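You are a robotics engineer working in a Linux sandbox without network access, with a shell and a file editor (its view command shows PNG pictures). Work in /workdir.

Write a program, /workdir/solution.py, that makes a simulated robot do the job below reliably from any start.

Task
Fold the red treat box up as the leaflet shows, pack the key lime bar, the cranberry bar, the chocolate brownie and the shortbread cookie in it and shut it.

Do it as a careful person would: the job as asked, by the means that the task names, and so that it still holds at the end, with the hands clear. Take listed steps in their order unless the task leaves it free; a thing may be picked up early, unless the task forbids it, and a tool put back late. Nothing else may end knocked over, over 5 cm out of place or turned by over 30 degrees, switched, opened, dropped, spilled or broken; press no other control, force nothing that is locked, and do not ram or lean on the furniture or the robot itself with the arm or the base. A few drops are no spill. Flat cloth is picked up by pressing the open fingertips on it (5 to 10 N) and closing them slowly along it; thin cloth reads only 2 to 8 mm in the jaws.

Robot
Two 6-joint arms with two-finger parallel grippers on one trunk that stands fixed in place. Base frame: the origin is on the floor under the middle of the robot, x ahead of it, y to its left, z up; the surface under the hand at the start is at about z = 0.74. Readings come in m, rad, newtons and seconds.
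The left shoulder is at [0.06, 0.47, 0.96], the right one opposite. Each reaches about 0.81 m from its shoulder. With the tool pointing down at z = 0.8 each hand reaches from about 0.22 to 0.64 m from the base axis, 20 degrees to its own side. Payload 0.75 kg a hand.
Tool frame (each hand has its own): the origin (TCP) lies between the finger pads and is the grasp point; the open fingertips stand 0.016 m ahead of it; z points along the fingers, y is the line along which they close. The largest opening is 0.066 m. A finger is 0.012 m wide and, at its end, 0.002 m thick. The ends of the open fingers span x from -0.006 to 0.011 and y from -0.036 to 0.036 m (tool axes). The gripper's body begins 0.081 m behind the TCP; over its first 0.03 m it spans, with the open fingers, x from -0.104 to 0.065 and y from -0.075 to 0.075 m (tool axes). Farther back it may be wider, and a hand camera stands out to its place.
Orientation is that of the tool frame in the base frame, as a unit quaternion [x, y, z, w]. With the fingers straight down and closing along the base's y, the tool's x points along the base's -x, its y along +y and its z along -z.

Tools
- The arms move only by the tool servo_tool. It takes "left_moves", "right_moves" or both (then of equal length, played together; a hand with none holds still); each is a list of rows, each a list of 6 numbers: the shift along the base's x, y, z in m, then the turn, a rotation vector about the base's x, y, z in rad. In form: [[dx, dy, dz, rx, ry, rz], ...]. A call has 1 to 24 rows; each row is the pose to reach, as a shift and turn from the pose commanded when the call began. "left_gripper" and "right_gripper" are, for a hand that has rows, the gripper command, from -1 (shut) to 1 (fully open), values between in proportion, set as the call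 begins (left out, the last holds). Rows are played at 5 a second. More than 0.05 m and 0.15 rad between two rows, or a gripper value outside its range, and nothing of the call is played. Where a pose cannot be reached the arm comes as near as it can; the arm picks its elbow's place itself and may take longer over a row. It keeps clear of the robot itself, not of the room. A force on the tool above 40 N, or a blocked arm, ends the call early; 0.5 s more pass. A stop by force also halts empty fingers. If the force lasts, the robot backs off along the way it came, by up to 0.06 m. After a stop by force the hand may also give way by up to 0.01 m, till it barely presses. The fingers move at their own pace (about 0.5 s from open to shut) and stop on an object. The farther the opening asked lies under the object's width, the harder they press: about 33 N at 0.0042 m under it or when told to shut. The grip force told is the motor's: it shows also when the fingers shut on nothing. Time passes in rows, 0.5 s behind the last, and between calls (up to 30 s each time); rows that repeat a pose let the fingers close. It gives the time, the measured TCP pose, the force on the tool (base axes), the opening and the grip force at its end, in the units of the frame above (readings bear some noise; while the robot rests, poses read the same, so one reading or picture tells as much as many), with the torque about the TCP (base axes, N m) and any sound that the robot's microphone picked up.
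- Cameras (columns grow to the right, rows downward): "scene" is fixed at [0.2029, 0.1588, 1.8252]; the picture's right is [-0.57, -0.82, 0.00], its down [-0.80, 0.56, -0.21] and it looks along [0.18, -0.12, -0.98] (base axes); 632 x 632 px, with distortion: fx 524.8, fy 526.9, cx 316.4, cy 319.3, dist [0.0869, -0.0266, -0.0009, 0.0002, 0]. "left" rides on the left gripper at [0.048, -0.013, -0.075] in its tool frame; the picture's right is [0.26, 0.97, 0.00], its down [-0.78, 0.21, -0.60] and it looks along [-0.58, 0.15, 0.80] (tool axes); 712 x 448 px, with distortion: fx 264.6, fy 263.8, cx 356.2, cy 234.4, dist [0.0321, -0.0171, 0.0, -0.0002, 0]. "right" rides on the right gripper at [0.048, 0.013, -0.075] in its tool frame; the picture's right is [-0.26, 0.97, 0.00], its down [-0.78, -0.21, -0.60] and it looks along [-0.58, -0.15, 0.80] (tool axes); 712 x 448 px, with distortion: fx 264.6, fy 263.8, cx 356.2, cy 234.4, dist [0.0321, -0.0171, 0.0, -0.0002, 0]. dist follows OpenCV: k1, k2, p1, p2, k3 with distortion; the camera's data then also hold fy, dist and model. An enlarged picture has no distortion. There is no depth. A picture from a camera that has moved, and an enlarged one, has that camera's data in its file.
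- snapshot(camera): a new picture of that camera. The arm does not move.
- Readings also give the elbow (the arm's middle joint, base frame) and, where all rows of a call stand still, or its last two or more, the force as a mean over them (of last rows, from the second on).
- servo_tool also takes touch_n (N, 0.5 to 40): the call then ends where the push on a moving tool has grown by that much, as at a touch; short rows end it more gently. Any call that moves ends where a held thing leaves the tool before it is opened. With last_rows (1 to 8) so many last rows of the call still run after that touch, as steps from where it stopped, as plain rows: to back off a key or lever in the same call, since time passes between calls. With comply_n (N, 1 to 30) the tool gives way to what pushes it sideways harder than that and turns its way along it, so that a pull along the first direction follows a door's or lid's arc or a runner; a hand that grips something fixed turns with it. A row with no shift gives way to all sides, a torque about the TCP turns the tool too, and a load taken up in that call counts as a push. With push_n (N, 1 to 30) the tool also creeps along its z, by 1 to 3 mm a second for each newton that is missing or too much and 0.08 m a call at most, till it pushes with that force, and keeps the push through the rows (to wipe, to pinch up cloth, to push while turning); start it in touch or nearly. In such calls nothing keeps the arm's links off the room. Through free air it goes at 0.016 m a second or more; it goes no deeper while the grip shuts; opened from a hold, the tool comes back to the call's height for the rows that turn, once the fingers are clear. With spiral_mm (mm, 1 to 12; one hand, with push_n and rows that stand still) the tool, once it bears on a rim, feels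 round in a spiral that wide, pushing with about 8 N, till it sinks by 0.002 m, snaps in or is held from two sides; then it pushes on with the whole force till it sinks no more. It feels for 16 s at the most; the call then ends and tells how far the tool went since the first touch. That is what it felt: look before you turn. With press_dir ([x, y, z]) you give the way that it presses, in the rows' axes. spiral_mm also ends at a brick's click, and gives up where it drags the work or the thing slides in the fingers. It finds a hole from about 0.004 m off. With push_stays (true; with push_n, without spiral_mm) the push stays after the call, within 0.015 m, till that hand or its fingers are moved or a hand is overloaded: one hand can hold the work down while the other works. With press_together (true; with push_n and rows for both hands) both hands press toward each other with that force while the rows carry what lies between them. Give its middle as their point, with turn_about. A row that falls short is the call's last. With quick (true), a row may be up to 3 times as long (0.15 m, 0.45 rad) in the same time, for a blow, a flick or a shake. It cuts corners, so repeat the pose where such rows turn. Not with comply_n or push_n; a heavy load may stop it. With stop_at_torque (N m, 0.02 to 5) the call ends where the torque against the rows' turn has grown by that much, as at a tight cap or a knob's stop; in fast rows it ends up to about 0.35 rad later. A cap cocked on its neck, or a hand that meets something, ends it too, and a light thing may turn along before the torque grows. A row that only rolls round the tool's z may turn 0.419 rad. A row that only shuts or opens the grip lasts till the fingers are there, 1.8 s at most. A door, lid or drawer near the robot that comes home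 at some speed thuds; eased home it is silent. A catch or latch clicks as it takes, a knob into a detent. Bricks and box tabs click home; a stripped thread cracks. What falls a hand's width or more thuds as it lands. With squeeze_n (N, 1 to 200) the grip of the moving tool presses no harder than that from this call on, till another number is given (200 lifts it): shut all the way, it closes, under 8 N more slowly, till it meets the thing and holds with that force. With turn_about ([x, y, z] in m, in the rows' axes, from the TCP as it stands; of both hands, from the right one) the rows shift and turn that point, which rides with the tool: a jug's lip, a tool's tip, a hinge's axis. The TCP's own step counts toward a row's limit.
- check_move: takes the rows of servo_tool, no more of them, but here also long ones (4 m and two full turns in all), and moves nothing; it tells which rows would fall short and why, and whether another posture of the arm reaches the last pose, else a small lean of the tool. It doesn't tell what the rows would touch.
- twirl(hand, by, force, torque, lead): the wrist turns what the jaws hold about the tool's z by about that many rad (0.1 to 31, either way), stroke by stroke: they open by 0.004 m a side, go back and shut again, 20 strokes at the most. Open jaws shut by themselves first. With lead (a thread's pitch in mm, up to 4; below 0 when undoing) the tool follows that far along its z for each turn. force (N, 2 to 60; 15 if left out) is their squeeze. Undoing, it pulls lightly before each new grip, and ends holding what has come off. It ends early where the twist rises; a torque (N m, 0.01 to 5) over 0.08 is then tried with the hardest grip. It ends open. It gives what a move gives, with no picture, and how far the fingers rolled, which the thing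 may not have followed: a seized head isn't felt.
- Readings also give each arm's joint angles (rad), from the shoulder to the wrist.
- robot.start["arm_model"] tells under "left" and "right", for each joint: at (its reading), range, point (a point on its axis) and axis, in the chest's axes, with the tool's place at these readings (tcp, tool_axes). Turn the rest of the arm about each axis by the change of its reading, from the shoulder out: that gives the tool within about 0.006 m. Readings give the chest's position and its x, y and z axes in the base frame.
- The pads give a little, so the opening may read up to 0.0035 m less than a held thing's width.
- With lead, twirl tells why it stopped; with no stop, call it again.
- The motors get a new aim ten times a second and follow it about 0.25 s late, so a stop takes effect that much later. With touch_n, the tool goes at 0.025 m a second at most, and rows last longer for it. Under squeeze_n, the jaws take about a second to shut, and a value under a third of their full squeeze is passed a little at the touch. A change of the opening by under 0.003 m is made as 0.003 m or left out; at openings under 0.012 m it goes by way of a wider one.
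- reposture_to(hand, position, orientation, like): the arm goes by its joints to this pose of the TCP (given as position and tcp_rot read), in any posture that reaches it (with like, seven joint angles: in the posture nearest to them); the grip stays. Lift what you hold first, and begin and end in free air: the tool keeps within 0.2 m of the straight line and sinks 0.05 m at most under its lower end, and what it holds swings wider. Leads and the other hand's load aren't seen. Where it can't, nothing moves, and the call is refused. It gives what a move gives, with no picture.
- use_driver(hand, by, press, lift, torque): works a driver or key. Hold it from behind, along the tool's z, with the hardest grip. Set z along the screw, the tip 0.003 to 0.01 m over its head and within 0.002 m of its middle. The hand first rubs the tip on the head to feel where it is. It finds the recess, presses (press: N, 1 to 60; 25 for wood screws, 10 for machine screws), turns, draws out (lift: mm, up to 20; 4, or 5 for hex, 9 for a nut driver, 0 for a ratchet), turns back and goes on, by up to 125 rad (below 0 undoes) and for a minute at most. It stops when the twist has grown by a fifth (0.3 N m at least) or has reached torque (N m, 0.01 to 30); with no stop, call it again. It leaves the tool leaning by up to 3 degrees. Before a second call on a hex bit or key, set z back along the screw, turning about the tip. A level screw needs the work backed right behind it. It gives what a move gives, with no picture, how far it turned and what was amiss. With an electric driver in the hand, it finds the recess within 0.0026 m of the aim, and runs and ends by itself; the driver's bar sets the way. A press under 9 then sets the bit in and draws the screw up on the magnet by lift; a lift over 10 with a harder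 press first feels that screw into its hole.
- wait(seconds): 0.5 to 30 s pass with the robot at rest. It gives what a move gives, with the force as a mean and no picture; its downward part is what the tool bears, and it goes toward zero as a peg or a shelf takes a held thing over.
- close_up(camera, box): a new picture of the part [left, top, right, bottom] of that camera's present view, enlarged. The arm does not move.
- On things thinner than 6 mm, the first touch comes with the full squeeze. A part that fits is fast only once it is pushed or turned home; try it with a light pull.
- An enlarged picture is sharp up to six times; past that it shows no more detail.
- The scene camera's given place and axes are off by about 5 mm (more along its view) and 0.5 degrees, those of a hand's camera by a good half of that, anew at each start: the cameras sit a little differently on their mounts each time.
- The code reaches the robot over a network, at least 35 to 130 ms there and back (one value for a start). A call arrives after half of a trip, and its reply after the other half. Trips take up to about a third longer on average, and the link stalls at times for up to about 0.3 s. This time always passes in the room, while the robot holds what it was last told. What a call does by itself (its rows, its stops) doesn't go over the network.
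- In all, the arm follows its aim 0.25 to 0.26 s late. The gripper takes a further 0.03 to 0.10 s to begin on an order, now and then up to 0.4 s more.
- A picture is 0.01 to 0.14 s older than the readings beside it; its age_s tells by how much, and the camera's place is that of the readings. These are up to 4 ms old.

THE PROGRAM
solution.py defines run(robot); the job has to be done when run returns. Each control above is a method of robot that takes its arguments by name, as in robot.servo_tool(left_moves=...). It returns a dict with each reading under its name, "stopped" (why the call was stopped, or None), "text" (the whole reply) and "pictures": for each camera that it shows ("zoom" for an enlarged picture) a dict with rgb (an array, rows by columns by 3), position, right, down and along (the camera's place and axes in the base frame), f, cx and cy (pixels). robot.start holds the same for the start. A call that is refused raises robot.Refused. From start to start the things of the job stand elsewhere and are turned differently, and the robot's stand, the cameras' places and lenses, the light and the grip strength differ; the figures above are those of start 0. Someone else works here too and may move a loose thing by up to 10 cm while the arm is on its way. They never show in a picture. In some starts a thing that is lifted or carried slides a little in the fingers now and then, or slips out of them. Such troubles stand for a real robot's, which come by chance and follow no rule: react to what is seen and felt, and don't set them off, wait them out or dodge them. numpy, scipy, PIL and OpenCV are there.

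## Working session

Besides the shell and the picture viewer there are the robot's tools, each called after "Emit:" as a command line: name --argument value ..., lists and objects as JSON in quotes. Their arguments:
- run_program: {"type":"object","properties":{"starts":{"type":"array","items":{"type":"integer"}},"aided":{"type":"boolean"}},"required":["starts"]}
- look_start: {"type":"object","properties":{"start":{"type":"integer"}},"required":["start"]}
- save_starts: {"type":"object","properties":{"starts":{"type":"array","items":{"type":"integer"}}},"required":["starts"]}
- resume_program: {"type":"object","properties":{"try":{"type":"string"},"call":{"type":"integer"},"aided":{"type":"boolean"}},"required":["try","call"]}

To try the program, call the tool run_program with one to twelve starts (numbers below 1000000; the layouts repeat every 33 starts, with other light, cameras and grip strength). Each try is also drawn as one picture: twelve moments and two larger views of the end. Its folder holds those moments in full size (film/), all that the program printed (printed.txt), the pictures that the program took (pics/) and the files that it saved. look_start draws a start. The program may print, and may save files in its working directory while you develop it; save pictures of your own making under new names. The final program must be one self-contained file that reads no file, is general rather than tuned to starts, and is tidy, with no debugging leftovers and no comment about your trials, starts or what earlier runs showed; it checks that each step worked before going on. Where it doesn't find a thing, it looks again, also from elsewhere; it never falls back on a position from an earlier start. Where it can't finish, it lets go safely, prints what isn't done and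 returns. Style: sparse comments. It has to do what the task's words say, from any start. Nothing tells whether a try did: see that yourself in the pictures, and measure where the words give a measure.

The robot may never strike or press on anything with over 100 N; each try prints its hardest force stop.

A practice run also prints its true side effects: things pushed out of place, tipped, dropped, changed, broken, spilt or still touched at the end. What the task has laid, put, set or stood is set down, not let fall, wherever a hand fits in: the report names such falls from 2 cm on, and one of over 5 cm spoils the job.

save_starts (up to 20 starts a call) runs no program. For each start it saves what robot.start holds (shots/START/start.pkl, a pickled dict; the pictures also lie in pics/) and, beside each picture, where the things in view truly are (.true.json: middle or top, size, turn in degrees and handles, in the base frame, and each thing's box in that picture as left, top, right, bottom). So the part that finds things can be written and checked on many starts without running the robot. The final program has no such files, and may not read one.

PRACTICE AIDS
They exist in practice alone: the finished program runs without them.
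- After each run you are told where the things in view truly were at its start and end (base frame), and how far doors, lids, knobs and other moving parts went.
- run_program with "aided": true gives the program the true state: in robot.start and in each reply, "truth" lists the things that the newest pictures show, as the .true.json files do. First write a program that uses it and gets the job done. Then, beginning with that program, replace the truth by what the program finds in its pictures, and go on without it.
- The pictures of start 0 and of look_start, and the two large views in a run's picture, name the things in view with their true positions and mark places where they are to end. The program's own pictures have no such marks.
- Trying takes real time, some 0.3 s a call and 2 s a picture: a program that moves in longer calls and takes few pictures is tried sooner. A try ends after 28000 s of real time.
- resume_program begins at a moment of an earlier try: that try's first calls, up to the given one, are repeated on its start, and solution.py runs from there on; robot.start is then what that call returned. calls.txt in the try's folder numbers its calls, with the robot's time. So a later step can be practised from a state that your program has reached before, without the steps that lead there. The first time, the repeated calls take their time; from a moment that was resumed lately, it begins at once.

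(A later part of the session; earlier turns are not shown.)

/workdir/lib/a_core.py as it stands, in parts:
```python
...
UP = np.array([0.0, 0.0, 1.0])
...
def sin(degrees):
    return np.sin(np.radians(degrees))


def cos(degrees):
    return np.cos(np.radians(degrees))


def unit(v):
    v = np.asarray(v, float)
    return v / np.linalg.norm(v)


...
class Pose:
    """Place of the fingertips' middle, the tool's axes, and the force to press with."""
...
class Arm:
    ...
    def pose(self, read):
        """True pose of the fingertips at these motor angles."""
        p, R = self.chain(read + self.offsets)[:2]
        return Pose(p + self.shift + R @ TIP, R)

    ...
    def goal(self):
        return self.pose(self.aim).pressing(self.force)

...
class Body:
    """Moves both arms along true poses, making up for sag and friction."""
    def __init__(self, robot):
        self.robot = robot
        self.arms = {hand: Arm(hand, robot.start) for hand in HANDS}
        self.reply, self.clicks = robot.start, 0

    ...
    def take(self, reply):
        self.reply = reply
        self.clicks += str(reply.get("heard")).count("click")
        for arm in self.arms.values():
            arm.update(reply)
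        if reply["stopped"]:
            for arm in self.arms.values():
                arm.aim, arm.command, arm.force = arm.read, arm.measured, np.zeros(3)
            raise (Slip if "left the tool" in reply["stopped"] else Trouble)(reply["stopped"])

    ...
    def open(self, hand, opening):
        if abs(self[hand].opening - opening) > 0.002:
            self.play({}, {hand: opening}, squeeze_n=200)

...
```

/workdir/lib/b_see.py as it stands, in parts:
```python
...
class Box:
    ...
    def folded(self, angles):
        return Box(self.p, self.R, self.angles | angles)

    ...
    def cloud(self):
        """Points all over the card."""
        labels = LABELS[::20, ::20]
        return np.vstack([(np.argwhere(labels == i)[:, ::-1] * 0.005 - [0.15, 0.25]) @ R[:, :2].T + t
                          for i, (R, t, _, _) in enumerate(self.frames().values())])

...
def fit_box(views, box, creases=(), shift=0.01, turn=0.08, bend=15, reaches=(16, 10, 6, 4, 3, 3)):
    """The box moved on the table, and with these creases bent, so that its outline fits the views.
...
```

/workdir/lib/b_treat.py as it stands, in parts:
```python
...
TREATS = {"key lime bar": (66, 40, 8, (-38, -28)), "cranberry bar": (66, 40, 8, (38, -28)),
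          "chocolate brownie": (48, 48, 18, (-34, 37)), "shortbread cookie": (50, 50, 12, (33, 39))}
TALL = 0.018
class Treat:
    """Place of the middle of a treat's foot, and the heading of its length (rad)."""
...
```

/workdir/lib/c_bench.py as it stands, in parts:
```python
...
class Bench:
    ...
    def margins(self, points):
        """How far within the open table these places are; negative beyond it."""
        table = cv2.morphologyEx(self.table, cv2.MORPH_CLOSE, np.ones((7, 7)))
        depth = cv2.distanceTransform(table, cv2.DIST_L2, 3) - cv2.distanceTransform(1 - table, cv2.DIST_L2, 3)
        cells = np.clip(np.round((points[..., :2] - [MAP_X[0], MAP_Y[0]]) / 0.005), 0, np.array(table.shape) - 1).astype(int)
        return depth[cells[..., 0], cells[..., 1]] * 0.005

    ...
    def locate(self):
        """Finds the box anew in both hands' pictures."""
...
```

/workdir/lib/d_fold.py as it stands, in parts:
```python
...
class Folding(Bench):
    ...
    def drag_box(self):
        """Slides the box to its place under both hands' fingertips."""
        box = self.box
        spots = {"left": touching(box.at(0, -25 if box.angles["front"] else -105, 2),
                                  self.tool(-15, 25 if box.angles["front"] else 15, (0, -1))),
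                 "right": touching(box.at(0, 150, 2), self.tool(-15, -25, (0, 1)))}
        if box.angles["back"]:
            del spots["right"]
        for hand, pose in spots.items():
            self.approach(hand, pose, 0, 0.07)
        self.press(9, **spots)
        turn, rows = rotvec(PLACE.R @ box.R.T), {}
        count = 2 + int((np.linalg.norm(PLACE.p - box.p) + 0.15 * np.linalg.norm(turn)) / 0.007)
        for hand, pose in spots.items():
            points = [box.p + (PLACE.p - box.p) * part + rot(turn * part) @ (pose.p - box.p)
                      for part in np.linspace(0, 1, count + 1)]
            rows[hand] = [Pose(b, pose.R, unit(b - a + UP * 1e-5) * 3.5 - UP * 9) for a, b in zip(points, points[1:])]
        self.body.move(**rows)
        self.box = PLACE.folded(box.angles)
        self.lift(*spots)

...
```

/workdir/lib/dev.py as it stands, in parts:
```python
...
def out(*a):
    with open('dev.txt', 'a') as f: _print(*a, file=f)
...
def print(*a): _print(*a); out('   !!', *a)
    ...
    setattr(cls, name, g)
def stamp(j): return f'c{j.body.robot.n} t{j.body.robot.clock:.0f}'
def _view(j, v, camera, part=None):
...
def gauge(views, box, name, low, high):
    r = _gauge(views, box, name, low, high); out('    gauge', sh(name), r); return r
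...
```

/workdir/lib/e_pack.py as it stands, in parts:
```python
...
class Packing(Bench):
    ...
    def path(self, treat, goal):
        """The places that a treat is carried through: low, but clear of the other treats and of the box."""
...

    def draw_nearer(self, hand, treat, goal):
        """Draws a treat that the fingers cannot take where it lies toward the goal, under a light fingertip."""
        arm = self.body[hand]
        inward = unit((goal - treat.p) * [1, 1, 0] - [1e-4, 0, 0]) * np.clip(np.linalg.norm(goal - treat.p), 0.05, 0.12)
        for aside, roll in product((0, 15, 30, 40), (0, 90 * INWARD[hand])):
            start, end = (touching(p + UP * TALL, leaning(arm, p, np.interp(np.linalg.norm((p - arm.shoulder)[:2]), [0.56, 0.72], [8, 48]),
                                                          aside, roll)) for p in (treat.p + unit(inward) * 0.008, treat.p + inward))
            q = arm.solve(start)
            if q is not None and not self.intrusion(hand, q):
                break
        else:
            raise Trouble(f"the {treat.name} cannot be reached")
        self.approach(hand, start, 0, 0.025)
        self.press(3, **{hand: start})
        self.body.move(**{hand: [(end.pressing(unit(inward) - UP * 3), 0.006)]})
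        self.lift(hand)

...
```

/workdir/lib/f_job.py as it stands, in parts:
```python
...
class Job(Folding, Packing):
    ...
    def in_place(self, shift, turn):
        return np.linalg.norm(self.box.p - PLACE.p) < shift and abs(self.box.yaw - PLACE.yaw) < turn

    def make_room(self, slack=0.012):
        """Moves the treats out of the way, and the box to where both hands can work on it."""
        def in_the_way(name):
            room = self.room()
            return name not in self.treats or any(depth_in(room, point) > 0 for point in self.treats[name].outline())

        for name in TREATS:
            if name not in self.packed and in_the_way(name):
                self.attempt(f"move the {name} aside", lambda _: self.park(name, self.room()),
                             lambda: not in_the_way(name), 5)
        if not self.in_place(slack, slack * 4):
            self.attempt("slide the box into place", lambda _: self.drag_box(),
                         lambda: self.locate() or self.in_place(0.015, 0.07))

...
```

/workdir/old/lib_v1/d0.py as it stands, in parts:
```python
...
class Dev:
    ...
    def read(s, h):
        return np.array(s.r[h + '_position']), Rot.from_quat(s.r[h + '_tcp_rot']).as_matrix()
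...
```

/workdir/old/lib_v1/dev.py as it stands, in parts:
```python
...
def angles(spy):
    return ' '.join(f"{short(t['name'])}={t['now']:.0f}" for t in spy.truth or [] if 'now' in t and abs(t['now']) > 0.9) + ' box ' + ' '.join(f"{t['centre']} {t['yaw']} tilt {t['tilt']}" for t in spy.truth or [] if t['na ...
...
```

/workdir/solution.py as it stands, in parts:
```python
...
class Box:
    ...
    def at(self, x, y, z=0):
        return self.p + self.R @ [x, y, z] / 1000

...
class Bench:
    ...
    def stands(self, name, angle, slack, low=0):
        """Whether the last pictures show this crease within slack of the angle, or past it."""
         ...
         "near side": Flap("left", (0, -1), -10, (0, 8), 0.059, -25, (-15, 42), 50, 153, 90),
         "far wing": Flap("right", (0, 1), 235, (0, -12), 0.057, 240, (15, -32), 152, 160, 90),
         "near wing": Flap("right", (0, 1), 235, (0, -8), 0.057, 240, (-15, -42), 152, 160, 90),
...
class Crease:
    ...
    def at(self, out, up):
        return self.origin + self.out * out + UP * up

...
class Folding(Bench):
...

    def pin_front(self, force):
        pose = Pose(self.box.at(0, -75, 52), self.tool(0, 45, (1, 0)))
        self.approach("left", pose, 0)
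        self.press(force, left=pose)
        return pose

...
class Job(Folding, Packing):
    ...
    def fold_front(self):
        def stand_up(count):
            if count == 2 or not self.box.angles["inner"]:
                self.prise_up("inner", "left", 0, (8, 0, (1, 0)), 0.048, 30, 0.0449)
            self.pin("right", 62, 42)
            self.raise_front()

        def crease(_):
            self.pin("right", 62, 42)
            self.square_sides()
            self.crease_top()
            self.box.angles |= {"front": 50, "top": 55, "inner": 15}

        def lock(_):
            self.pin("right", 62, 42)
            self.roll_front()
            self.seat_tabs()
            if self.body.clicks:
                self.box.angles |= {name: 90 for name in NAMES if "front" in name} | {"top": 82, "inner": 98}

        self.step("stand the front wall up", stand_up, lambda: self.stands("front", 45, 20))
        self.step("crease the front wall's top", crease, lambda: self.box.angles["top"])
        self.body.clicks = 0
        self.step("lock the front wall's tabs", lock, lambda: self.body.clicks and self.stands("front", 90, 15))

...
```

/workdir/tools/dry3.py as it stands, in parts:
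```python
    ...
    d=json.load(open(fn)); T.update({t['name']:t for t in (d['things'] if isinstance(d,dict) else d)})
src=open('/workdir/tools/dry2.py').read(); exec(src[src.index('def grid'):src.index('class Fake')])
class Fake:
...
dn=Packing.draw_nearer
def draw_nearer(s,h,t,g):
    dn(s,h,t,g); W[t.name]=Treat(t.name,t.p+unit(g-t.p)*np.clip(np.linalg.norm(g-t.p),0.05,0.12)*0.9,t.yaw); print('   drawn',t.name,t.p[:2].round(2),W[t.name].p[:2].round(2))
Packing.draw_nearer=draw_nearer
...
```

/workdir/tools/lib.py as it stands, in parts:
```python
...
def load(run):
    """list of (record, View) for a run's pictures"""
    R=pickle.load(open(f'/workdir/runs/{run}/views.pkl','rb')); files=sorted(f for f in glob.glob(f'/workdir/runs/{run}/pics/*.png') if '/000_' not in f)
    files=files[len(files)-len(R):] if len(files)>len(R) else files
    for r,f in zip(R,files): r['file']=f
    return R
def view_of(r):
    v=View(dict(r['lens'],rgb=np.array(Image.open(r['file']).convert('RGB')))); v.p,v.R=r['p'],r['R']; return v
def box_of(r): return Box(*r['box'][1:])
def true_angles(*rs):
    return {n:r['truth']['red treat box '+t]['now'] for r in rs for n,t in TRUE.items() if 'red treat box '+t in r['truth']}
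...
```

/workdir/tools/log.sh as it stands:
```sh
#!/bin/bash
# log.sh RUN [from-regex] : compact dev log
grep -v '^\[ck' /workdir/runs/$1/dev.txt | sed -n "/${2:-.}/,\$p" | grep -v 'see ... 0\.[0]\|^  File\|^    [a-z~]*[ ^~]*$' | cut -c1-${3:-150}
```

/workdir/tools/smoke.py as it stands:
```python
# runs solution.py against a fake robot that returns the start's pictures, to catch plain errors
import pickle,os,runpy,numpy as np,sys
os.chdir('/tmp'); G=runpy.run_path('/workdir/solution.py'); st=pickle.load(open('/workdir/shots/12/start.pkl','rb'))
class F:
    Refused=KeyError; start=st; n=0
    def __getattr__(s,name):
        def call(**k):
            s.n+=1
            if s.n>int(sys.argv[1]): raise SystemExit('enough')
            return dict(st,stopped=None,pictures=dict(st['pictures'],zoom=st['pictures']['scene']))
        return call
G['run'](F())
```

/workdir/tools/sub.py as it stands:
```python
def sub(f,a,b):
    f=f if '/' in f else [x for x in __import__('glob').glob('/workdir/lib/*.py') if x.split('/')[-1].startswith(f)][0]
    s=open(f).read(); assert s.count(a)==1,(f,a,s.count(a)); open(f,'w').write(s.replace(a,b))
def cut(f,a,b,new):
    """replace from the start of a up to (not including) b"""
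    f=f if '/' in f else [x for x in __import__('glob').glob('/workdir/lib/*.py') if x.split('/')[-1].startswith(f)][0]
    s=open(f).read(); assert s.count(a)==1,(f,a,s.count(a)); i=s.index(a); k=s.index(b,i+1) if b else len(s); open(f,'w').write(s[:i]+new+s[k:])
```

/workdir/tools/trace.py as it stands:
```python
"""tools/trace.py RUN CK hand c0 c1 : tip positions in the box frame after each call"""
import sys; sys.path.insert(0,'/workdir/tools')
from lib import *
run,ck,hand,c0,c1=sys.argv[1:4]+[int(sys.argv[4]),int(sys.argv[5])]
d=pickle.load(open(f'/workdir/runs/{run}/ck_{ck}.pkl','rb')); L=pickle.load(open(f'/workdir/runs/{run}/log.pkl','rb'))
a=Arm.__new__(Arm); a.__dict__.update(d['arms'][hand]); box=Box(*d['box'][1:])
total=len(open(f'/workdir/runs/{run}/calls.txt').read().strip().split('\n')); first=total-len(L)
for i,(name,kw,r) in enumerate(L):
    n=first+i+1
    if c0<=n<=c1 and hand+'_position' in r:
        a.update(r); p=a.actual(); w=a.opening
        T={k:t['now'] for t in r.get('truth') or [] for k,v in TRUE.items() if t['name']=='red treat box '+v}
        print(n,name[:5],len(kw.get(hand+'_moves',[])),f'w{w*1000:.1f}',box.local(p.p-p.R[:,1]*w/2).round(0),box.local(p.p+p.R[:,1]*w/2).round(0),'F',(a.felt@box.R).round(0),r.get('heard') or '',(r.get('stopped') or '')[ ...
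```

```bash
cd /workdir; for s in 0 8 12 6 13; do echo == $s; grep -v '^\[ck' runs/059_start$s/dev.txt | grep -B1 -A4 'SLIDE' | grep 'box(\|SLIDE\|!!' | cut -c1-60 | sed 's/mm0.*//' | tr -s ' ' | tr '\n' ' '; echo; done; grep -h 'prise ' runs/059*/dev.txt | grep False; grep -h 'gauge front' runs/059*/dev.txt | sort | uniq -c; grep -h 'seam' runs/059*/dev.txt | awk '$4>0.9{print $2,$3}' | sort | uniq -c | tr -s ' ' | tr '\n' ';'
```

```text
== 0
c66 t80 SLIDE THE BOX INTO PLACE  c79 t102 box(-12,-10,-9.7)   c92 t121 box(-8,-7,-6.6)   c105 t139 box(-7,-7,-4.8)   c118 t158 box(-1,-1,-2.1)  c360 t653 SLIDE THE BOX INTO PLACE  c373 t672 box(-3,-3,1.4)   c389 t707 box(-4,-3,1.7)  
== 8
c95 t123 SLIDE THE BOX INTO PLACE  c108 t142 box(-20,-0,-7.0)   c121 t161 box(-8,-0,-4.1)   c134 t178 box(-6,-4,-2.0)  
== 12
c90 t120 SLIDE THE BOX INTO PLACE  c103 t140 box(-7,-1,-1.2)   c117 t170 box(-4,1,0.8)  c142 t216 SLIDE THE BOX INTO PLACE  c155 t234 box(-1,-1,0.4)   c174 t270 box(1,-2,1.2)  
== 6
c76 t99 SLIDE THE BOX INTO PLACE  c89 t118 box(-1,-7,-3.5)   c103 t150 box(1,-4,-2.3)   c332 t630 box(-5,-13,-2.3)  c332 t630 SLIDE THE BOX INTO PLACE  c345 t650 box(-6,-4,-2.2)   c361 t682 box(-3,-4,-3.6)   c375 t709 box(-6,-6,-2.8)  c375 t709 SLIDE THE BOX INTO PLACE  c388 t727 box(-3,-4,-1.4)   c403 t759 box(-1,-9,0.0)  
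== 13
c75 t96 SLIDE THE BOX INTO PLACE  c88 t115 box(-3,-5,-0.5)   c102 t146 box(-2,-3,1.0)  c316 t585 SLIDE THE BOX INTO PLACE  c329 t604 box(-4,-2,1.5)   c345 t637 box(-5,-0,1.3)  
    prise far wing False 63/10/26 63/10/15 63/10/25 63/13/27 38/0/34 38/0/33 40/2/26
    prise far side False 62/10/24 61/11/14 61/10/26 61/14/26 41/0/32 40/0/31 40/2/24
    prise far wing False 62/10/27 62/11/16 62/11/27 61/13/27 38/0/32 38/0/32 39/2/26
    prise far wing False 61/10/27 60/10/16 60/10/25 60/16/26 38/0/34 38/0/33 40/3/27
    prise near wing False 64/10/29 44/0/22 44/0/25 40/1/25 37/0/33 36/0/32 39/0/11
    prise near side False 65/12/22 46/0/15 46/1/25 41/1/24 38/0/32 38/0/32 41/0/8
      1     gauge front 0
      1     gauge front 105
      1     gauge front 45
      8     gauge front 48
      1     gauge front 51
      1     gauge front 87
      3     gauge front 90
      4     gauge front 96
      1     gauge front 99
 4 fbe 88; 6 fbe 90; 1 ffe 84; 7 ffe 86; 1 ffe 88; 1 ffe 90; 2 nbe 90; 6 nbe 92; 2 nbe 94; 1 nfe 86; 2 nfe 88; 6 nfe 90; 1 nfe 92;
```

```bash
cd /workdir; sed -i 's/total=len(open(f.*calls.txt.).read().strip().split(.\\n.)); first=total-len(L)/first=int(os.environ.get("FIRST",0))/' tools/trace.py; for h in left right; do python3 tools/trace.py 059_start0 66 $h 84 100 | grep servo | awk '$3>0' | cut -c1-90 | sed 's/\] \[[^]]*\] F/] F/'; done; python3 - <<'E'
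import pickle
d=pickle.load(open('/workdir/runs/059_start0/ck_66.pkl','rb')); print(d['box'][1:3])
E
```

```text
84 servo 6 w0.0 [ 56. -84.   2.] F [ 2. -0. 13.]  
85 servo 7 w0.0 [ 75. -66.   2.] F [-8. -5.  2.]  
86 servo 6 w0.0 [ 74. -67.  73.] F [ 1. -0. -6.]  
88 servo 1 w65.9 [ 195. -156.  213.] F [ 1.  0. -5.]  
93 servo 1 w0.0 [ 167. -175.  214.] F [-2. -0. -2.]  
97 servo 6 w0.0 [ 63. -77.   2.] F [ 6. -1. 14.]  
98 servo 5 w0.0 [ 76. -67.   2.] F [-8. -5.  2.]  
99 servo 6 w0.0 [ 75. -68.  74.] F [ 0.  0. -4.]  
84 servo 6 w0.0 [-51. 148.   4.] F [-0.  9. 16.]  
85 servo 7 w0.0 [-58. 149.   4.] F [ 7.  4. 11.]  
86 servo 6 w0.0 [-57. 148.  74.] F [ 1.  1. -5.]  
90 servo 1 w65.9 [-263.  376.  210.] F [ 1.  1. -0.]  
95 servo 1 w0.0 [-236.  394.  210.] F [-0. -1. -1.]  
97 servo 6 w0.0 [-55. 151.   4.] F [-1.  8. 18.]  
98 servo 5 w0.0 [-57. 150.   4.] F [ 7. 11. 16.]  
99 servo 6 w0.0 [-57. 148.  75.] F [-1.  1. -6.]  
(array([0.44165645, 0.09803461, 0.74      ]), array([[-0.82735051, -0.56168598,  0.        ],
       [ 0.56168598, -0.82735051,  0.        ],
       [ 0.        ,  0.        ,  1.        ]]))
```

```bash
cd /workdir; cat > /tmp/e.py <<'E'
import sys; sys.path.insert(0,'/workdir/tools')
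from sub import *
sub('b_t','(48, 48, 18, (-34, 37))','(48, 48, 18, (-34, 41))')
sub('b_t','(50, 50, 12, (33, 39))','(50, 50, 12, (33, 42))')
sub('d_','''            rows[hand] = [Pose(b, pose.R, unit(b - a + UP * 1e-5) * 3.5 - UP * 9) for a, b in zip(points, points[1:])]
''','''            way = unit(points[-1] - points[0] + UP * 1e-5)
            # The joints' friction lightens a hand that is drawn in, and weighs down one that reaches out.
            weight = 10 - 3.5 * way @ unit((pose.p - self.body[hand].shoulder) * [1, 1, 0])
            rows[hand] = [Pose(p, pose.R, way * 4.5 - UP * weight) for p in points[1:]]
''')
sub('f_','''lambda: self.locate() or self.in_place(0.015, 0.07))''','''lambda: self.locate() or self.in_place(0.015, 0.07), 8)''')
cut('e_','    def draw_nearer','        for aside, roll','''    def draw_nearer(self, hand, treat, goal):
        """Draws a treat that the fingers cannot take where it lies into the open, under a light fingertip."""
        arm, card = self.body[hand], self.box.cloud()[:, :2]

        def drawbacks(by):
            end, way = treat.p + by, np.linspace(treat.p + by / 4, treat.p + by, 6)[:, :2]
            faults = [np.linalg.norm((end - arm.shoulder)[:2]) - 0.55, end[1] - self.edge + 0.1, 0.04 - self.margins(end),
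                      0.04 - np.linalg.norm(way[:, None] - card, axis=2).min(),
                      *[0.15 - 2 * np.linalg.norm(way - other.p[:2], axis=1).min() for other in self.treats.values()]]
            return np.linalg.norm(end - goal) + 5 * np.maximum(faults, 0).sum()

        inward = min((np.array([cos(a), sin(a), 0]) * length for a in range(0, 360, 15) for length in (0.05, 0.08, 0.11)),
                     key=drawbacks)
''')
sub('tools/dry3.py','W[t.name]=Treat(t.name,t.p+unit(g-t.p)*np.clip(np.linalg.norm(g-t.p),0.05,0.12)*0.9,t.yaw)','W[t.name]=Treat(t.name,s.body[h].goal().p*[1,1,0]+UP*0.74,t.yaw)')
E
python3 /tmp/e.py; tools/log.sh 059_start11 'PACK THE KEY' 150 | sed -n 23,40p | grep -v ' box('; DYN=1 python3 tools/dry3.py 1 get_ready fold pack | cut -c1-150; ls runs/059_start11 | grep ck_[a-z] | tr '\n' ' '; grep 'ck pack' runs/059_start11/dev.txt
```

```text
    c441 see key 0.56 [0.57  0.303]  err[-0. -0.] 0
    plan left key [0.57  0.303] -> [0.463 0.128] ((180, 0, 0), -67)
    c444 see key 0.71 [0.573 0.303]  err[ 3. -0.] 0
    c444 see cho 0.50 [0.518 0.237]  err[ 1. -0.] 1
    c446 see key 0.69 [0.573 0.304]  err[3. 1.] 0
    c448 grip w39.2 g4.5
c455 t849 PACK THE CRANBERRY BAR
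    plan left cra [0.491 0.361] -> [0.388 0.122] ((180, 0, 0), 68)
    c457 see cra 0.64 [0.492 0.362]  err[1. 1.] 0
    c459 see cra 0.63 [0.493 0.361]  err[ 2. -0.] 0
    c461 grip w39.2 g5.7
c468 t872 PACK THE CHOCOLATE BROWNIE
    plan left cho [0.52  0.238] -> [0.462 0.065] ((180, 0, 0), 27)
    c470 see cho 0.48 [0.519 0.237]  err[ 2. -0.] 1
    c472 see cho 0.50 [0.519 0.236]  err[ 2. -1.] 7
    c474 grip w41.8 g2.6
1 get_ready 91s q4=15[drag_box<<lambda>]
   drawn key lime bar [0.76 0.31] [0.65 0.34]
   move left key [0.651 0.339] [0.58 0.31] (0, 0, 8) 99
   move left key [0.58 0.31] [0.453 0.113] (0, 0, 0) -73
   move left cra [0.415 0.388] [0.377 0.113] (180, 0, 0) -41
   move left cho [0.583 0.404] [0.58 0.36] (180, 30, 0) -106
   move left cho [0.58 0.36] [0.449 0.044] (270, 0, 0) 12
   move right sho [ 0.547 -0.317] [0.382 0.043] (330, 15, 0) 8
1 pack 157s q4=11[move_treat<move_treat] -dq=-21[move_treat<move_treat]
ck_fold_back.pkl ck_fold_ears.pkl ck_fold_front.pkl ck_fold_lid.pkl ck_fold_sides.pkl ck_pack.pkl ck_shut.pkl [ck pack: call 396]
```

```bash
cd /workdir; echo "def run(robot): stages(fresh(robot), last='get_ready')" > exp/t1.py; echo "def run(robot): stages(restore(robot,'059_start11','pack'), 'pack', 'pack')" > exp/t2.py; ./mk exp/t1.py && python3 tools/smoke.py 30 2>&1 | tail -3; python3 - <<'E'
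import json,glob,collections
C=collections.defaultdict(list)
for s in range(20):
    T={}
    for f in glob.glob(f'/workdir/shots/{s}/pics/*.true.json'):
        d=json.load(open(f))
        for t in (d if isinstance(d,list) else d.get('things',[])):
            if 'treat box' not in t['name'] and not any(w in t['name'] for w in (' bar','brownie','cookie')): T[t['name']]=t.get('centre') or t.get('top')
    for k,v in T.items(): C[k].append(v)
for k,v in C.items(): print(k,len(v),v[:3])
E
```

```text
enough
flashlight battery 6 [[0.545, 0.661, 0.889], [0.499, 0.744, 0.889], [0.546, 0.58, 0.889]]
```

Emit:
run_program --starts '[0,8]' --aided true

```text
start 0: the program ran to its end; ended at 138 s after 105 calls; force stops 0; side effects: none; picture: runs/060_start0/film.png
truly, at the start (base frame, m): red treat box middle [0.443, 0.096, 0.741], turned 146.0 degrees; key lime bar middle [0.417, 0.365, 0.749], turned 121.0 degrees; red treat box inside top [0.442, 0.094, 0.743], turned 146.0 degrees; cranberry bar middle [0.524, 0.394, 0.749], turned 125.0 degrees; chocolate brownie middle [0.645, 0.373, 0.749], turned 21.0 degrees; shortbread cookie middle [0.35, -0.414, 0.749], turned 43.0 degrees; flashlight battery middle [0.546, 0.58, 0.889], turned -90.0 degrees; red treat box lid middle [0.326, -0.074, 0.741], turned to -0.0 degrees (shut 90.0, open 0.0); red treat box back wall middle [0.383, 0.009, 0.741], turned to -0.0 degrees (shut 90.0, open 0.0); red treat box right lid wing middle [0.242, -0.02, 0.741], turned to 0.0 degrees (shut 90.0, open 0.0); red treat box left lid wing middle [0.407, -0.134, 0.741], turned to 0.0 degrees (shut 90.0, open 0.0); red treat box right back ear middle [0.292, 0.071, 0.741], turned to 0.0 degrees (shut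 90.0, open 0.0); red treat box left back ear middle [0.475, -0.053, 0.741], turned to 0.0 degrees (shut 90.0, open 0.0); red treat box lid flap middle [0.272, -0.153, 0.741], turned to 0.0 degrees (shut 90.0, open 0.0); flashlight battery middle [0.545, 0.661, 0.889], turned -90.0 degrees; red treat box right side middle [0.352, 0.158, 0.741], turned to 0.0 degrees (shut 90.0, open 0.0)
truly, at the end (base frame, m): red treat box middle [0.419, 0.086, 0.742], turned 178.0 degrees; key lime bar middle [0.417, 0.365, 0.749], turned 121.0 degrees; red treat box inside top [0.419, 0.085, 0.743], turned 178.0 degrees; cranberry bar middle [0.524, 0.394, 0.749], turned 125.0 degrees; chocolate brownie middle [0.645, 0.373, 0.749], turned 21.0 degrees; shortbread cookie middle [0.35, -0.414, 0.749], turned 43.0 degrees; red treat box inner wall middle [0.426, 0.246, 0.742], turned to -0.0 degrees (shut 90.0, open 0.0); red treat box wall top middle [0.424, 0.219, 0.742], turned to 0.3 degrees (shut 90.0, open 0.0); red treat box lid flap middle [0.406, -0.216, 0.742], turned to 0.0 degrees (shut 90.0, open 0.0); red treat box front wall middle [0.423, 0.192, 0.741], turned to -0.0 degrees (shut 90.0, open 0.0); red treat box right front ear middle [0.313, 0.198, 0.742], turned to 0.1 degrees (shut 90.0, open 0.0); red treat box left front ear middle [0.534, 0.189, 0.742], turned to 0.1 degrees (shut 90.0, open 0.0); flashlight battery middle [0.546, 0.58, 0.889], turned -90.0 degrees; red treat box lid middle [0.41, -0.12, 0.741], turned to 0.0 degrees (shut 90.0, open 0.0); red treat box left lid wing middle [0.51, -0.127, 0.742], turned to 0.3 degrees (shut 90.0, open 0.0); red treat box right side middle [0.308, 0.091, 0.742], turned to 0.0 degrees (shut 90.0, open 0.0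)
truly, parts that move: red treat box lid turns from 90 (shut) to 0 (open) degrees: -0 at the start, -0 to 0.1 on the way, 0 at the end; red treat box back wall turns from 90 (shut) to 0 (open) degrees: -0 at the start, -0.1 to -0 on the way, -0 at the end; red treat box right lid wing turns from 90 (shut) to 0 (open) degrees: 0 at the start, 0 to 0.6 on the way, 0.6 at the end; red treat box left lid wing turns from 90 (shut) to 0 (open) degrees: 0 at the start, 0 to 0.3 on the way, 0.3 at the end; red treat box right back ear turns from 90 (shut) to 0 (open) degrees: 0 at the start, 0 to 0 on the way, 0 at the end; red treat box left back ear turns from 90 (shut) to 0 (open) degrees: 0 at the start, 0 to 0 on the way, 0 at the end; red treat box lid flap turns from 90 (shut) to 0 (open) degrees: 0 at the start, 0 to 0 on the way, 0 at the end; red treat box right side turns from 90 (shut) to 0 (open) degrees: 0 at the start, 0 to 0 on the way, 0 at the end
DONE get_ready c105 t138

start 8: the program ran to its end; ended at 159 s after 121 calls; force stops 0; side effects: none; picture: runs/060_start8/film.png
truly, at the start (base frame, m): red treat box middle [0.472, 0.058, 0.741], turned 161.0 degrees; key lime bar middle [0.386, 0.405, 0.749], turned 138.0 degrees; red treat box inside top [0.472, 0.056, 0.743], turned 161.0 degrees; cranberry bar middle [0.451, 0.309, 0.749], turned 117.0 degrees; chocolate brownie middle [0.335, 0.28, 0.749], turned -26.0 degrees; shortbread cookie middle [0.382, -0.364, 0.749], turned 59.0 degrees; red treat box right back ear middle [0.333, -0.005, 0.741], turned to 0.0 degrees (shut 90.0, open 0.0); red treat box right lid wing middle [0.308, -0.107, 0.741], turned to 0.0 degrees (shut 90.0, open 0.0); red treat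 box back wall middle [0.437, -0.042, 0.741], turned to -0.0 degrees (shut 90.0, open 0.0); red treat box lid middle [0.404, -0.137, 0.741], turned to 0.0 degrees (shut 90.0, open 0.0); red treat box right side middle [0.368, 0.094, 0.741], turned to 0.0 degrees (shut 90.0, open 0.0); red treat box lid flap middle [0.372, -0.228, 0.741], turned to 0.0 degrees (shut 90.0, open 0.0); red treat box left lid wing middle [0.498, -0.173, 0.741], turned to 0.0 degrees (shut 90.0, open 0.0); red treat box left back ear middle [0.542, -0.078, 0.741], turned to 0.0 degrees (shut 90.0, open 0.0); red treat box right front ear middle [0.403, 0.196, 0.741], turned to -0.0 degrees (shut 90.0, open 0.0); red treat box inner wall middle [0.525, 0.209, 0.741], turned to 0.0 degrees (shut 90.0, open 0.0)
truly, at the end (base frame, m): red treat box middle [0.422, 0.085, 0.742], turned 179.0 degrees; key lime bar middle [0.386, 0.405, 0.749], turned 138.0 degrees; red treat box inside top [0.422, 0.083, 0.743], turned 179.0 degrees; cranberry bar middle [0.479, 0.37, 0.749], turned 166.0 degrees; chocolate brownie middle [0.559, 0.32, 0.749], turned -17.0 degrees; shortbread cookie middle [0.382, -0.364, 0.749], turned 59.0 degrees; red treat box inner wall middle [0.425, 0.245, 0.742], turned to -0.0 degrees (shut 90.0, open 0.0); red treat box wall top middle [0.425, 0.218, 0.742], turned to 0.3 degrees (shut 90.0, open 0.0); red treat box lid flap middle [0.415, -0.217, 0.742], turned to 0.0 degrees (shut 90.0, open 0.0); red treat box front wall middle [0.424, 0.191, 0.741], turned to -0.0 degrees (shut 90.0, open 0.0); red treat box right front ear middle [0.314, 0.195, 0.742], turned to 0.0 degrees (shut 90.0, open 0.0); red treat box left front ear middle [0.535, 0.19, 0.742], turned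 to 0.0 degrees (shut 90.0, open 0.0); flashlight battery middle [0.546, 0.58, 0.889], turned -90.0 degrees; red treat box lid middle [0.417, -0.121, 0.741], turned to 0.0 degrees (shut 90.0, open 0.0); red treat box left lid wing middle [0.518, -0.127, 0.742], turned to 0.2 degrees (shut 90.0, open 0.0); red treat box right lid wing middle [0.317, -0.122, 0.742], turned to 0.3 degrees (shut 90.0, open 0.0)
truly, parts that move: red treat box right back ear turns from 90 (shut) to 0 (open) degrees: 0 at the start, 0 to 0 on the way, 0 at the end; red treat box right lid wing turns from 90 (shut) to 0 (open) degrees: 0 at the start, 0 to 0.3 on the way, 0.3 at the end; red treat box back wall turns from 90 (shut) to 0 (open) degrees: -0 at the start, -0.1 to -0 on the way, -0 at the end; red treat box lid turns from 90 (shut) to 0 (open) degrees: 0 at the start, 0 to 0.1 on the way, 0 at the end; red treat box right side turns from 90 (shut) to 0 (open) degrees: 0 at the start, 0 to 0 on the way, 0 at the end; red treat box lid flap turns from 90 (shut) to 0 (open) degrees: 0 at the start, 0 to 0 on the way, 0 at the end; red treat box left lid wing turns from 90 (shut) to 0 (open) degrees: 0 at the start, 0 to 0.2 on the way, 0.2 at the end; red treat box left back ear turns from 90 (shut) to 0 (open) degrees: 0 at the start, 0 to 0 on the way, 0 at the end
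DONE get_ready c121 t159
```

```bash
cd /workdir; python3 - <<'E'
import pickle,numpy as np,glob,re
for run in sorted(glob.glob('/workdir/runs/05[89]_*')):
    L=pickle.load(open(run+'/log.pkl','rb'))
    k=[i for i,(n,kw,r) in enumerate(L) if 'click' in str(r.get('heard'))][0]
    a=max(i for i in range(k) if L[i][0]=='wait'); o=[]
    for i in range(a,k+12):
        n,kw,r=L[i]
        if i>a and 'left_gripper' in kw: break
        T={t['name'][14:]:t['now'] for t in r.get('truth') or [] if 'now' in t}
        o.append((f"{T['wall top']:.0f}" if 'wall top' in T else '?')+('*' if i==k else ''))
    fin=re.findall(r'top=(\d+)',open(run+'/dev.txt').read())[-1]
    print(run[-11:],' '.join(o),'->',fin)
E
python3 - <<'E'
import sys; sys.path.insert(0,'/workdir/tools')
from lib import *
for s in (0,3,6,8,11,12,13,15,16,18):
    R=load(f'059_start{s}'); P=[(a,b) for a,b in zip(R,R[1:]) if a['who']==b['who']=='<listcomp>' or a['who']==b['who']=='locate']
    P=[(a,b) for a,b in zip(R,R[1:]) if a['camera']=='left' and b['camera']=='right' and a['n']+1==b['n'] or a['camera']=='left' and b['camera']=='right' and a['n']==b['n']]
    o=[]
    for a,b in P:
        box=box_of(a); T=true_angles(a,b)
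        if 30<T.get('front',0)<70:
            V=[view_of(a),view_of(b)]; box=fit_box(V,box,reaches=(8,5,3))[0].folded(dict(front=50,top=55,inner=15))
            o.append((round(T.get('top',0)),gauge(V,box,'top',0,70)))
    print(s,o)
E
```

```text
058_start11 89 88 82 81 71 70 68 64 71 71 78 80* 80 -> 94
058_start14 88 84 77 71 78 77 75 74 82* 83 83 83 83 -> 95
058_start16 82 82 77 76 72 62 59 52 70 79 80* 81 82 -> 89
058_start17 84 80 74 69 77 76 72 71 82* 83 83 84 84 -> 84
058_start19 80 79 75 71 70 67 64 58 74 80* 80 81 81 -> 91
/058_start2 75 72 76 80* 80 80 -> 92
/058_start7 83 82 77 74 75 73 70 64 70 70 79 80* 80 -> 81
/058_start8 80 79 73 70 69 69 65 61 70 74 80* 80 80 -> 81
/059_start0 70 76 80* 80 81 81 -> 93
059_start11 86 85 79 73 70 70 67 63 70 72 80* 80 80 -> 94
059_start12 86 86 80 80 70 69 66 59 70 73 80* 80 81 -> 84
059_start13 76 73 71 70 79 76 72 70 82* 83 83 84 84 -> 88
059_start15 86 78 71 79 80* 80 -> 94
059_start16 70 73 79 80* 81 81 -> 94
059_start18 96 95 95 88 88 63 55 44 66 80 80* 81 81 -> 91
/059_start3 79 78 72 69 76 67 62 52 68 80* 81 81 81 -> 85
/059_start6 94 93 93 86 86 69 66 62 70 71 78 80* 80 -> 88
/059_start8 95 95 94 88 87 70 68 62 71 71 78 80* 80 -> 80
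0 [(1, 0), (57, 60)]
3 [(1, 0), (56, 60), (56, 60)]
6 [(1, 0), (57, 60)]
8 [(1, 42), (56, 66)]
11 [(1, 33), (57, 66)]
12 [(1, 0), (56, 63)]
13 [(1, 0), (56, 63)]
15 [(1, 0), (57, 60)]
16 [(1, 0), (57, 63)]
18 [(1, 0), (57, 63)]
```

```bash
cd /workdir; cat > /tmp/e.py <<'E'
import sys; sys.path.insert(0,'/workdir/tools')
from sub import *
sub('d_','240, (15, -32), 152, 160, 90)','240, (15, -32), 152, 155, 90)')
sub('d_','''    def pin_front(self, force):
        pose = Pose(self.box.at(0, -75, 52)''','''    def pin_front(self, force):
        """Pins the box by the inner edge of the front wall's top, which also presses that level."""
        pose = Pose(self.box.at(0, -72.5, 51)''')
sub('f_','crease, lambda: self.box.angles["top"])','crease, lambda: self.box.angles["top"] and self.stands("top", 55, 10))')
E
python3 /tmp/e.py; ./mk; python3 - <<'E'
import re,ast
s=open('/workdir/solution.py').read(); t=ast.parse(s)
names={n.name for n in ast.walk(t) if isinstance(n,(ast.FunctionDef,ast.ClassDef))}|{x.id for n in t.body if isinstance(n,ast.Assign) for tt in n.targets for x in ast.walk(tt) if isinstance(x,ast.Name)}|{n.attr for n in ast.walk(t) if isinstance(n,ast.Attribute) and isinstance(n.ctx,ast.Store)}
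print([n for n in names if len(re.findall(r'\b'+n+r'\b',s))<2])
st={n.attr for n in ast.walk(t) if isinstance(n,ast.Attribute) and isinstance(n.ctx,ast.Store)}; ld={n.attr for n in ast.walk(t) if isinstance(n,ast.Attribute) and isinstance(n.ctx,ast.Load)}; print(st-ld)
print(len(s.splitlines()), sorted((len(l),i+1) for i,l in enumerate(s.splitlines()))[-12:], sum(len(l)>120 for l in s.splitlines()))
E
grep -n '^ *#' solution.py | grep -v -- '-----' | cut -c1-150
```

```text
['run', '__getitem__']
{'reply'}
1733 [(127, 1486), (128, 722), (128, 1300), (128, 1365), (128, 1614), (129, 1091), (129, 1414), (130, 622), (130, 824), (131, 1450), (132, 1520), (139, 1519)] 33
73:# The outermost corners of the hand and its wrist, from the fingertips.
78:# Joint servos: stiffness, sag under the arm's weight, and the dead band of their friction.
219:        # The position reads finer than the angles do.
660:# Colours against the wood's, as the logarithms of red over green, blue over green, and green.
664:# Length, width, the depth of the coloured layer, and the place in the box (mm).
720:    # Red away from the box is not card.
742:            # In shadow the cookie is as dark as the wood, but its dot of jam still shows.
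984:# How a flap is folded: by which hand and with its camera on which side; where along the crease (mm) and with what
985:# slant it is prised and laid over; where the other hand pins the box; the angle to go to, and the one that stays.
1046:            # The joints' friction lightens a hand that is drawn in, and weighs down one that reaches out.
1083:        # The joints' friction takes a part of the weight, and only a firmly pinned card bears a firm squeeze.
1204:            # An inner wall that has been rolled before lies on the ears till the front wall is upright.
1296:            # A flap that has stayed outside the front wall keeps the hand back.
1318:# The room that the hands need around the box while they fold it (mm).
1404:                # What stands at the back of the table leans away.
1576:        # From here on, places are reckoned from the arms rather than from the scene camera.
```

```bash
cd /workdir; cat > /tmp/e.py <<'E'
import sys; sys.path.insert(0,'/workdir/tools')
from sub import *
sub('a_','self.reply, self.clicks = robot.start, 0','self.clicks = 0')
sub('a_','        self.reply = reply\n','')
sub('/workdir/lib/dev.py','def stamp(j)','''_take = Body.take
def take(b, reply): b.reply = reply; _take(b, reply)
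Body.take = take
def stamp(j)''')
E
python3 /tmp/e.py; grep -n '.\{121,\}' lib/[a-f]_*.py | cut -d: -f1,2 | tr '\n' ' ' | sed 's/lib\///g'; echo; grep -h '.\{121,\}' lib/[a-f]_*.py
```

```text
a_core.py:75 b_see.py:267 b_see.py:293 b_treat.py:67 b_treat.py:78 c_bench.py:46 c_bench.py:54 c_bench.py:63 c_bench.py:68 c_bench.py:73 c_bench.py:89 d_fold.py:36 d_fold.py:109 d_fold.py:112 d_fold.py:209 d_fold.py:223 d_fold.py:227 d_fold.py:234 d_fold.py:252 d_fold.py:314 d_fold.py:321 e_pack.py:53 e_pack.py:96 e_pack.py:102 e_pack.py:138 e_pack.py:174 e_pack.py:199 e_pack.py:204 e_pack.py:207 e_pack.py:208 f_job.py:53 f_job.py:67 f_job.py:82 
    (-0.114, 0.023, -0.108), (-0.114, 0.023, -0.153), (-0.02, 0.076, -0.087), (0.018, 0.076, -0.087), (0, 0.076, -0.114),
            scores += cv2.matchTemplate(vote, shape, cv2.TM_CCORR) - cv2.matchTemplate(np.maximum(vote, 0), rim, cv2.TM_CCORR)
    clarity, angle = max((sum(view.seam(box.folded({name: angle, side: box.angles[side] - lean}), name) for view in views), angle)
    stray = share["card"] * (cv2.remap(cv2.dilate(view.silhouette(box), np.ones((7, 7))), pixels, None, cv2.INTER_NEAREST) == 0)
        core, inside, outside = (stencil(np.vstack([probe.outline(margin), probe.outline(margin) + smear * (margin >= 0)]),
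        things = [corners[:, :2] for corners in self.box.slabs()] + [treat.outline(0.012) for treat in self.treats.values()]
        cells = np.clip(np.round((points[..., :2] - [MAP_X[0], MAP_Y[0]]) / 0.005), 0, np.array(table.shape) - 1).astype(int)
        """Goes to q through free air: straight, or by way of postures that are higher and farther from the left edge."""
        for rise, swing in ((0, 0), (0.1, 0), (0.1, 0.12), (0.2, 0), (0.2, 0.25), (0.3, 0), (0.3, 0.35), (0.45, 0), (0.45, 0.35)):
                [-arm.pose(posture).p[2] for posture in postures], [self.intrusion(hand, posture) for posture in postures]))
            q = arm.solve(Pose(PLACE.at(x, y, 210), frame(PLACE.way(0, sin(lean), -cos(lean)), PLACE.way(-INWARD[hand], 0))))
                         for x, wider in ((-0.0045, -0.39), (0.0045, 0.21)) for y, thicker in ((0, 0.07), (0.002, 0.41))])
        self.body.move(**{hand: [(astride(inner, a, opening - 0.002, force), 0.006) for a in np.linspace(2, tilt, 4)[1:]]})
        self.body.move(**{hand: [(astride(inner, a, opening - 0.001, -UP * 18), 0.008) for a in (tilt, tilt * 0.7, tilt * 0.4)]})
        self.body.move(left=[pushing(91, top, down, push) for top, down, push in ((12, 14, 6), (32, 17, 8), (52, 20, 9))])
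                                                            (91, 90, 10, 34, 6), (91, 94, 25, 37, 6), (91, 94, 38, 39, 6))]
                (-135, 22, 45, 0), (-108, 30, 45, 1), (-96, 38, 42, 2), (-83, 41, 40, 3), (-83, 32, 22, 3), (-83, 17, 5, 3))]
            self.body.move({"left": opening / 1000}, left=[(self.astride_front(spot, 1, 5, opening, (0, into[1] * 5)), 0.006)])
            spot = self.box.at(76, 81.5 + 135 * cos(degrees) - 22 * sin(degrees), 135 * sin(degrees) + 22 * cos(degrees))
                               (10, 106, 1), (10, 106, 1), (10, 100, 0.5), (10, 96, 0), (10, 92, 0)], 2, 0) * [1, 1, force]
        self.body.move(left=[(self.astride_front((y, 74), 1, lean, 32, (0, -1.5)), 0.008) for y, lean in ((-47, 25), (-50, 0))])
        return touching(treat.p + UP * (BITE + 0.02 * abs(sin(cant)) - 0.002 * abs(sin(lean))) + R[:, 2] * [0.005, 0.005, 0], R)
                options.append((abs(angles[1]) / 10 + abs(angles[2]) / 4 + abs(turn) * 0.3 + risk * 100, angles, turn, poses))
            if rows[-1][0][1] < arm.range[1, 1] - 0.13 and not any(self.intrusion(hand, q) or abs(q[4]) < 0.15 for q, _ in rows):
        rows = self.body.trace(hand, [(poses[0], 0.012), *poses[1:-1], (poses[-1].shifted(UP * 0.012), 0.015), (poses[-1], 0.004)])
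        clear = np.min([self.margins(spots) - 0.04, self.edge - 0.1 - spots[:, 1], [-depth_in(room, p) - 0.036 for p in spots],
            faults = [np.linalg.norm((end - arm.shoulder)[:2]) - 0.55, end[1] - self.edge + 0.1, 0.04 - self.margins(end),
        inward = min((np.array([cos(a), sin(a), 0]) * length for a in range(0, 360, 15) for length in (0.05, 0.08, 0.11)),
            start, end = (touching(p + UP * TALL, leaning(arm, p, np.interp(np.linalg.norm((p - arm.shoulder)[:2]), [0.56, 0.72], [8, 48]),
                                                          aside, roll)) for p in (treat.p + unit(inward) * 0.008, treat.p + inward))
            held = self.prise(hand, Crease(self.box, name, along, width), self.tool(*axes), span, tilt, (15, 17, 13)[count % 3])
            self.overfold(flap.hand, Crease(self.box, name, flap.fold_at), self.tool(*flap.fold_lean, flap.camera), flap.over)
        self.box.angles[name] = angle if clarity > 0.9 else gauge(self.views, self.box.folded({name: 0}), name, -60, 30) or 1
```

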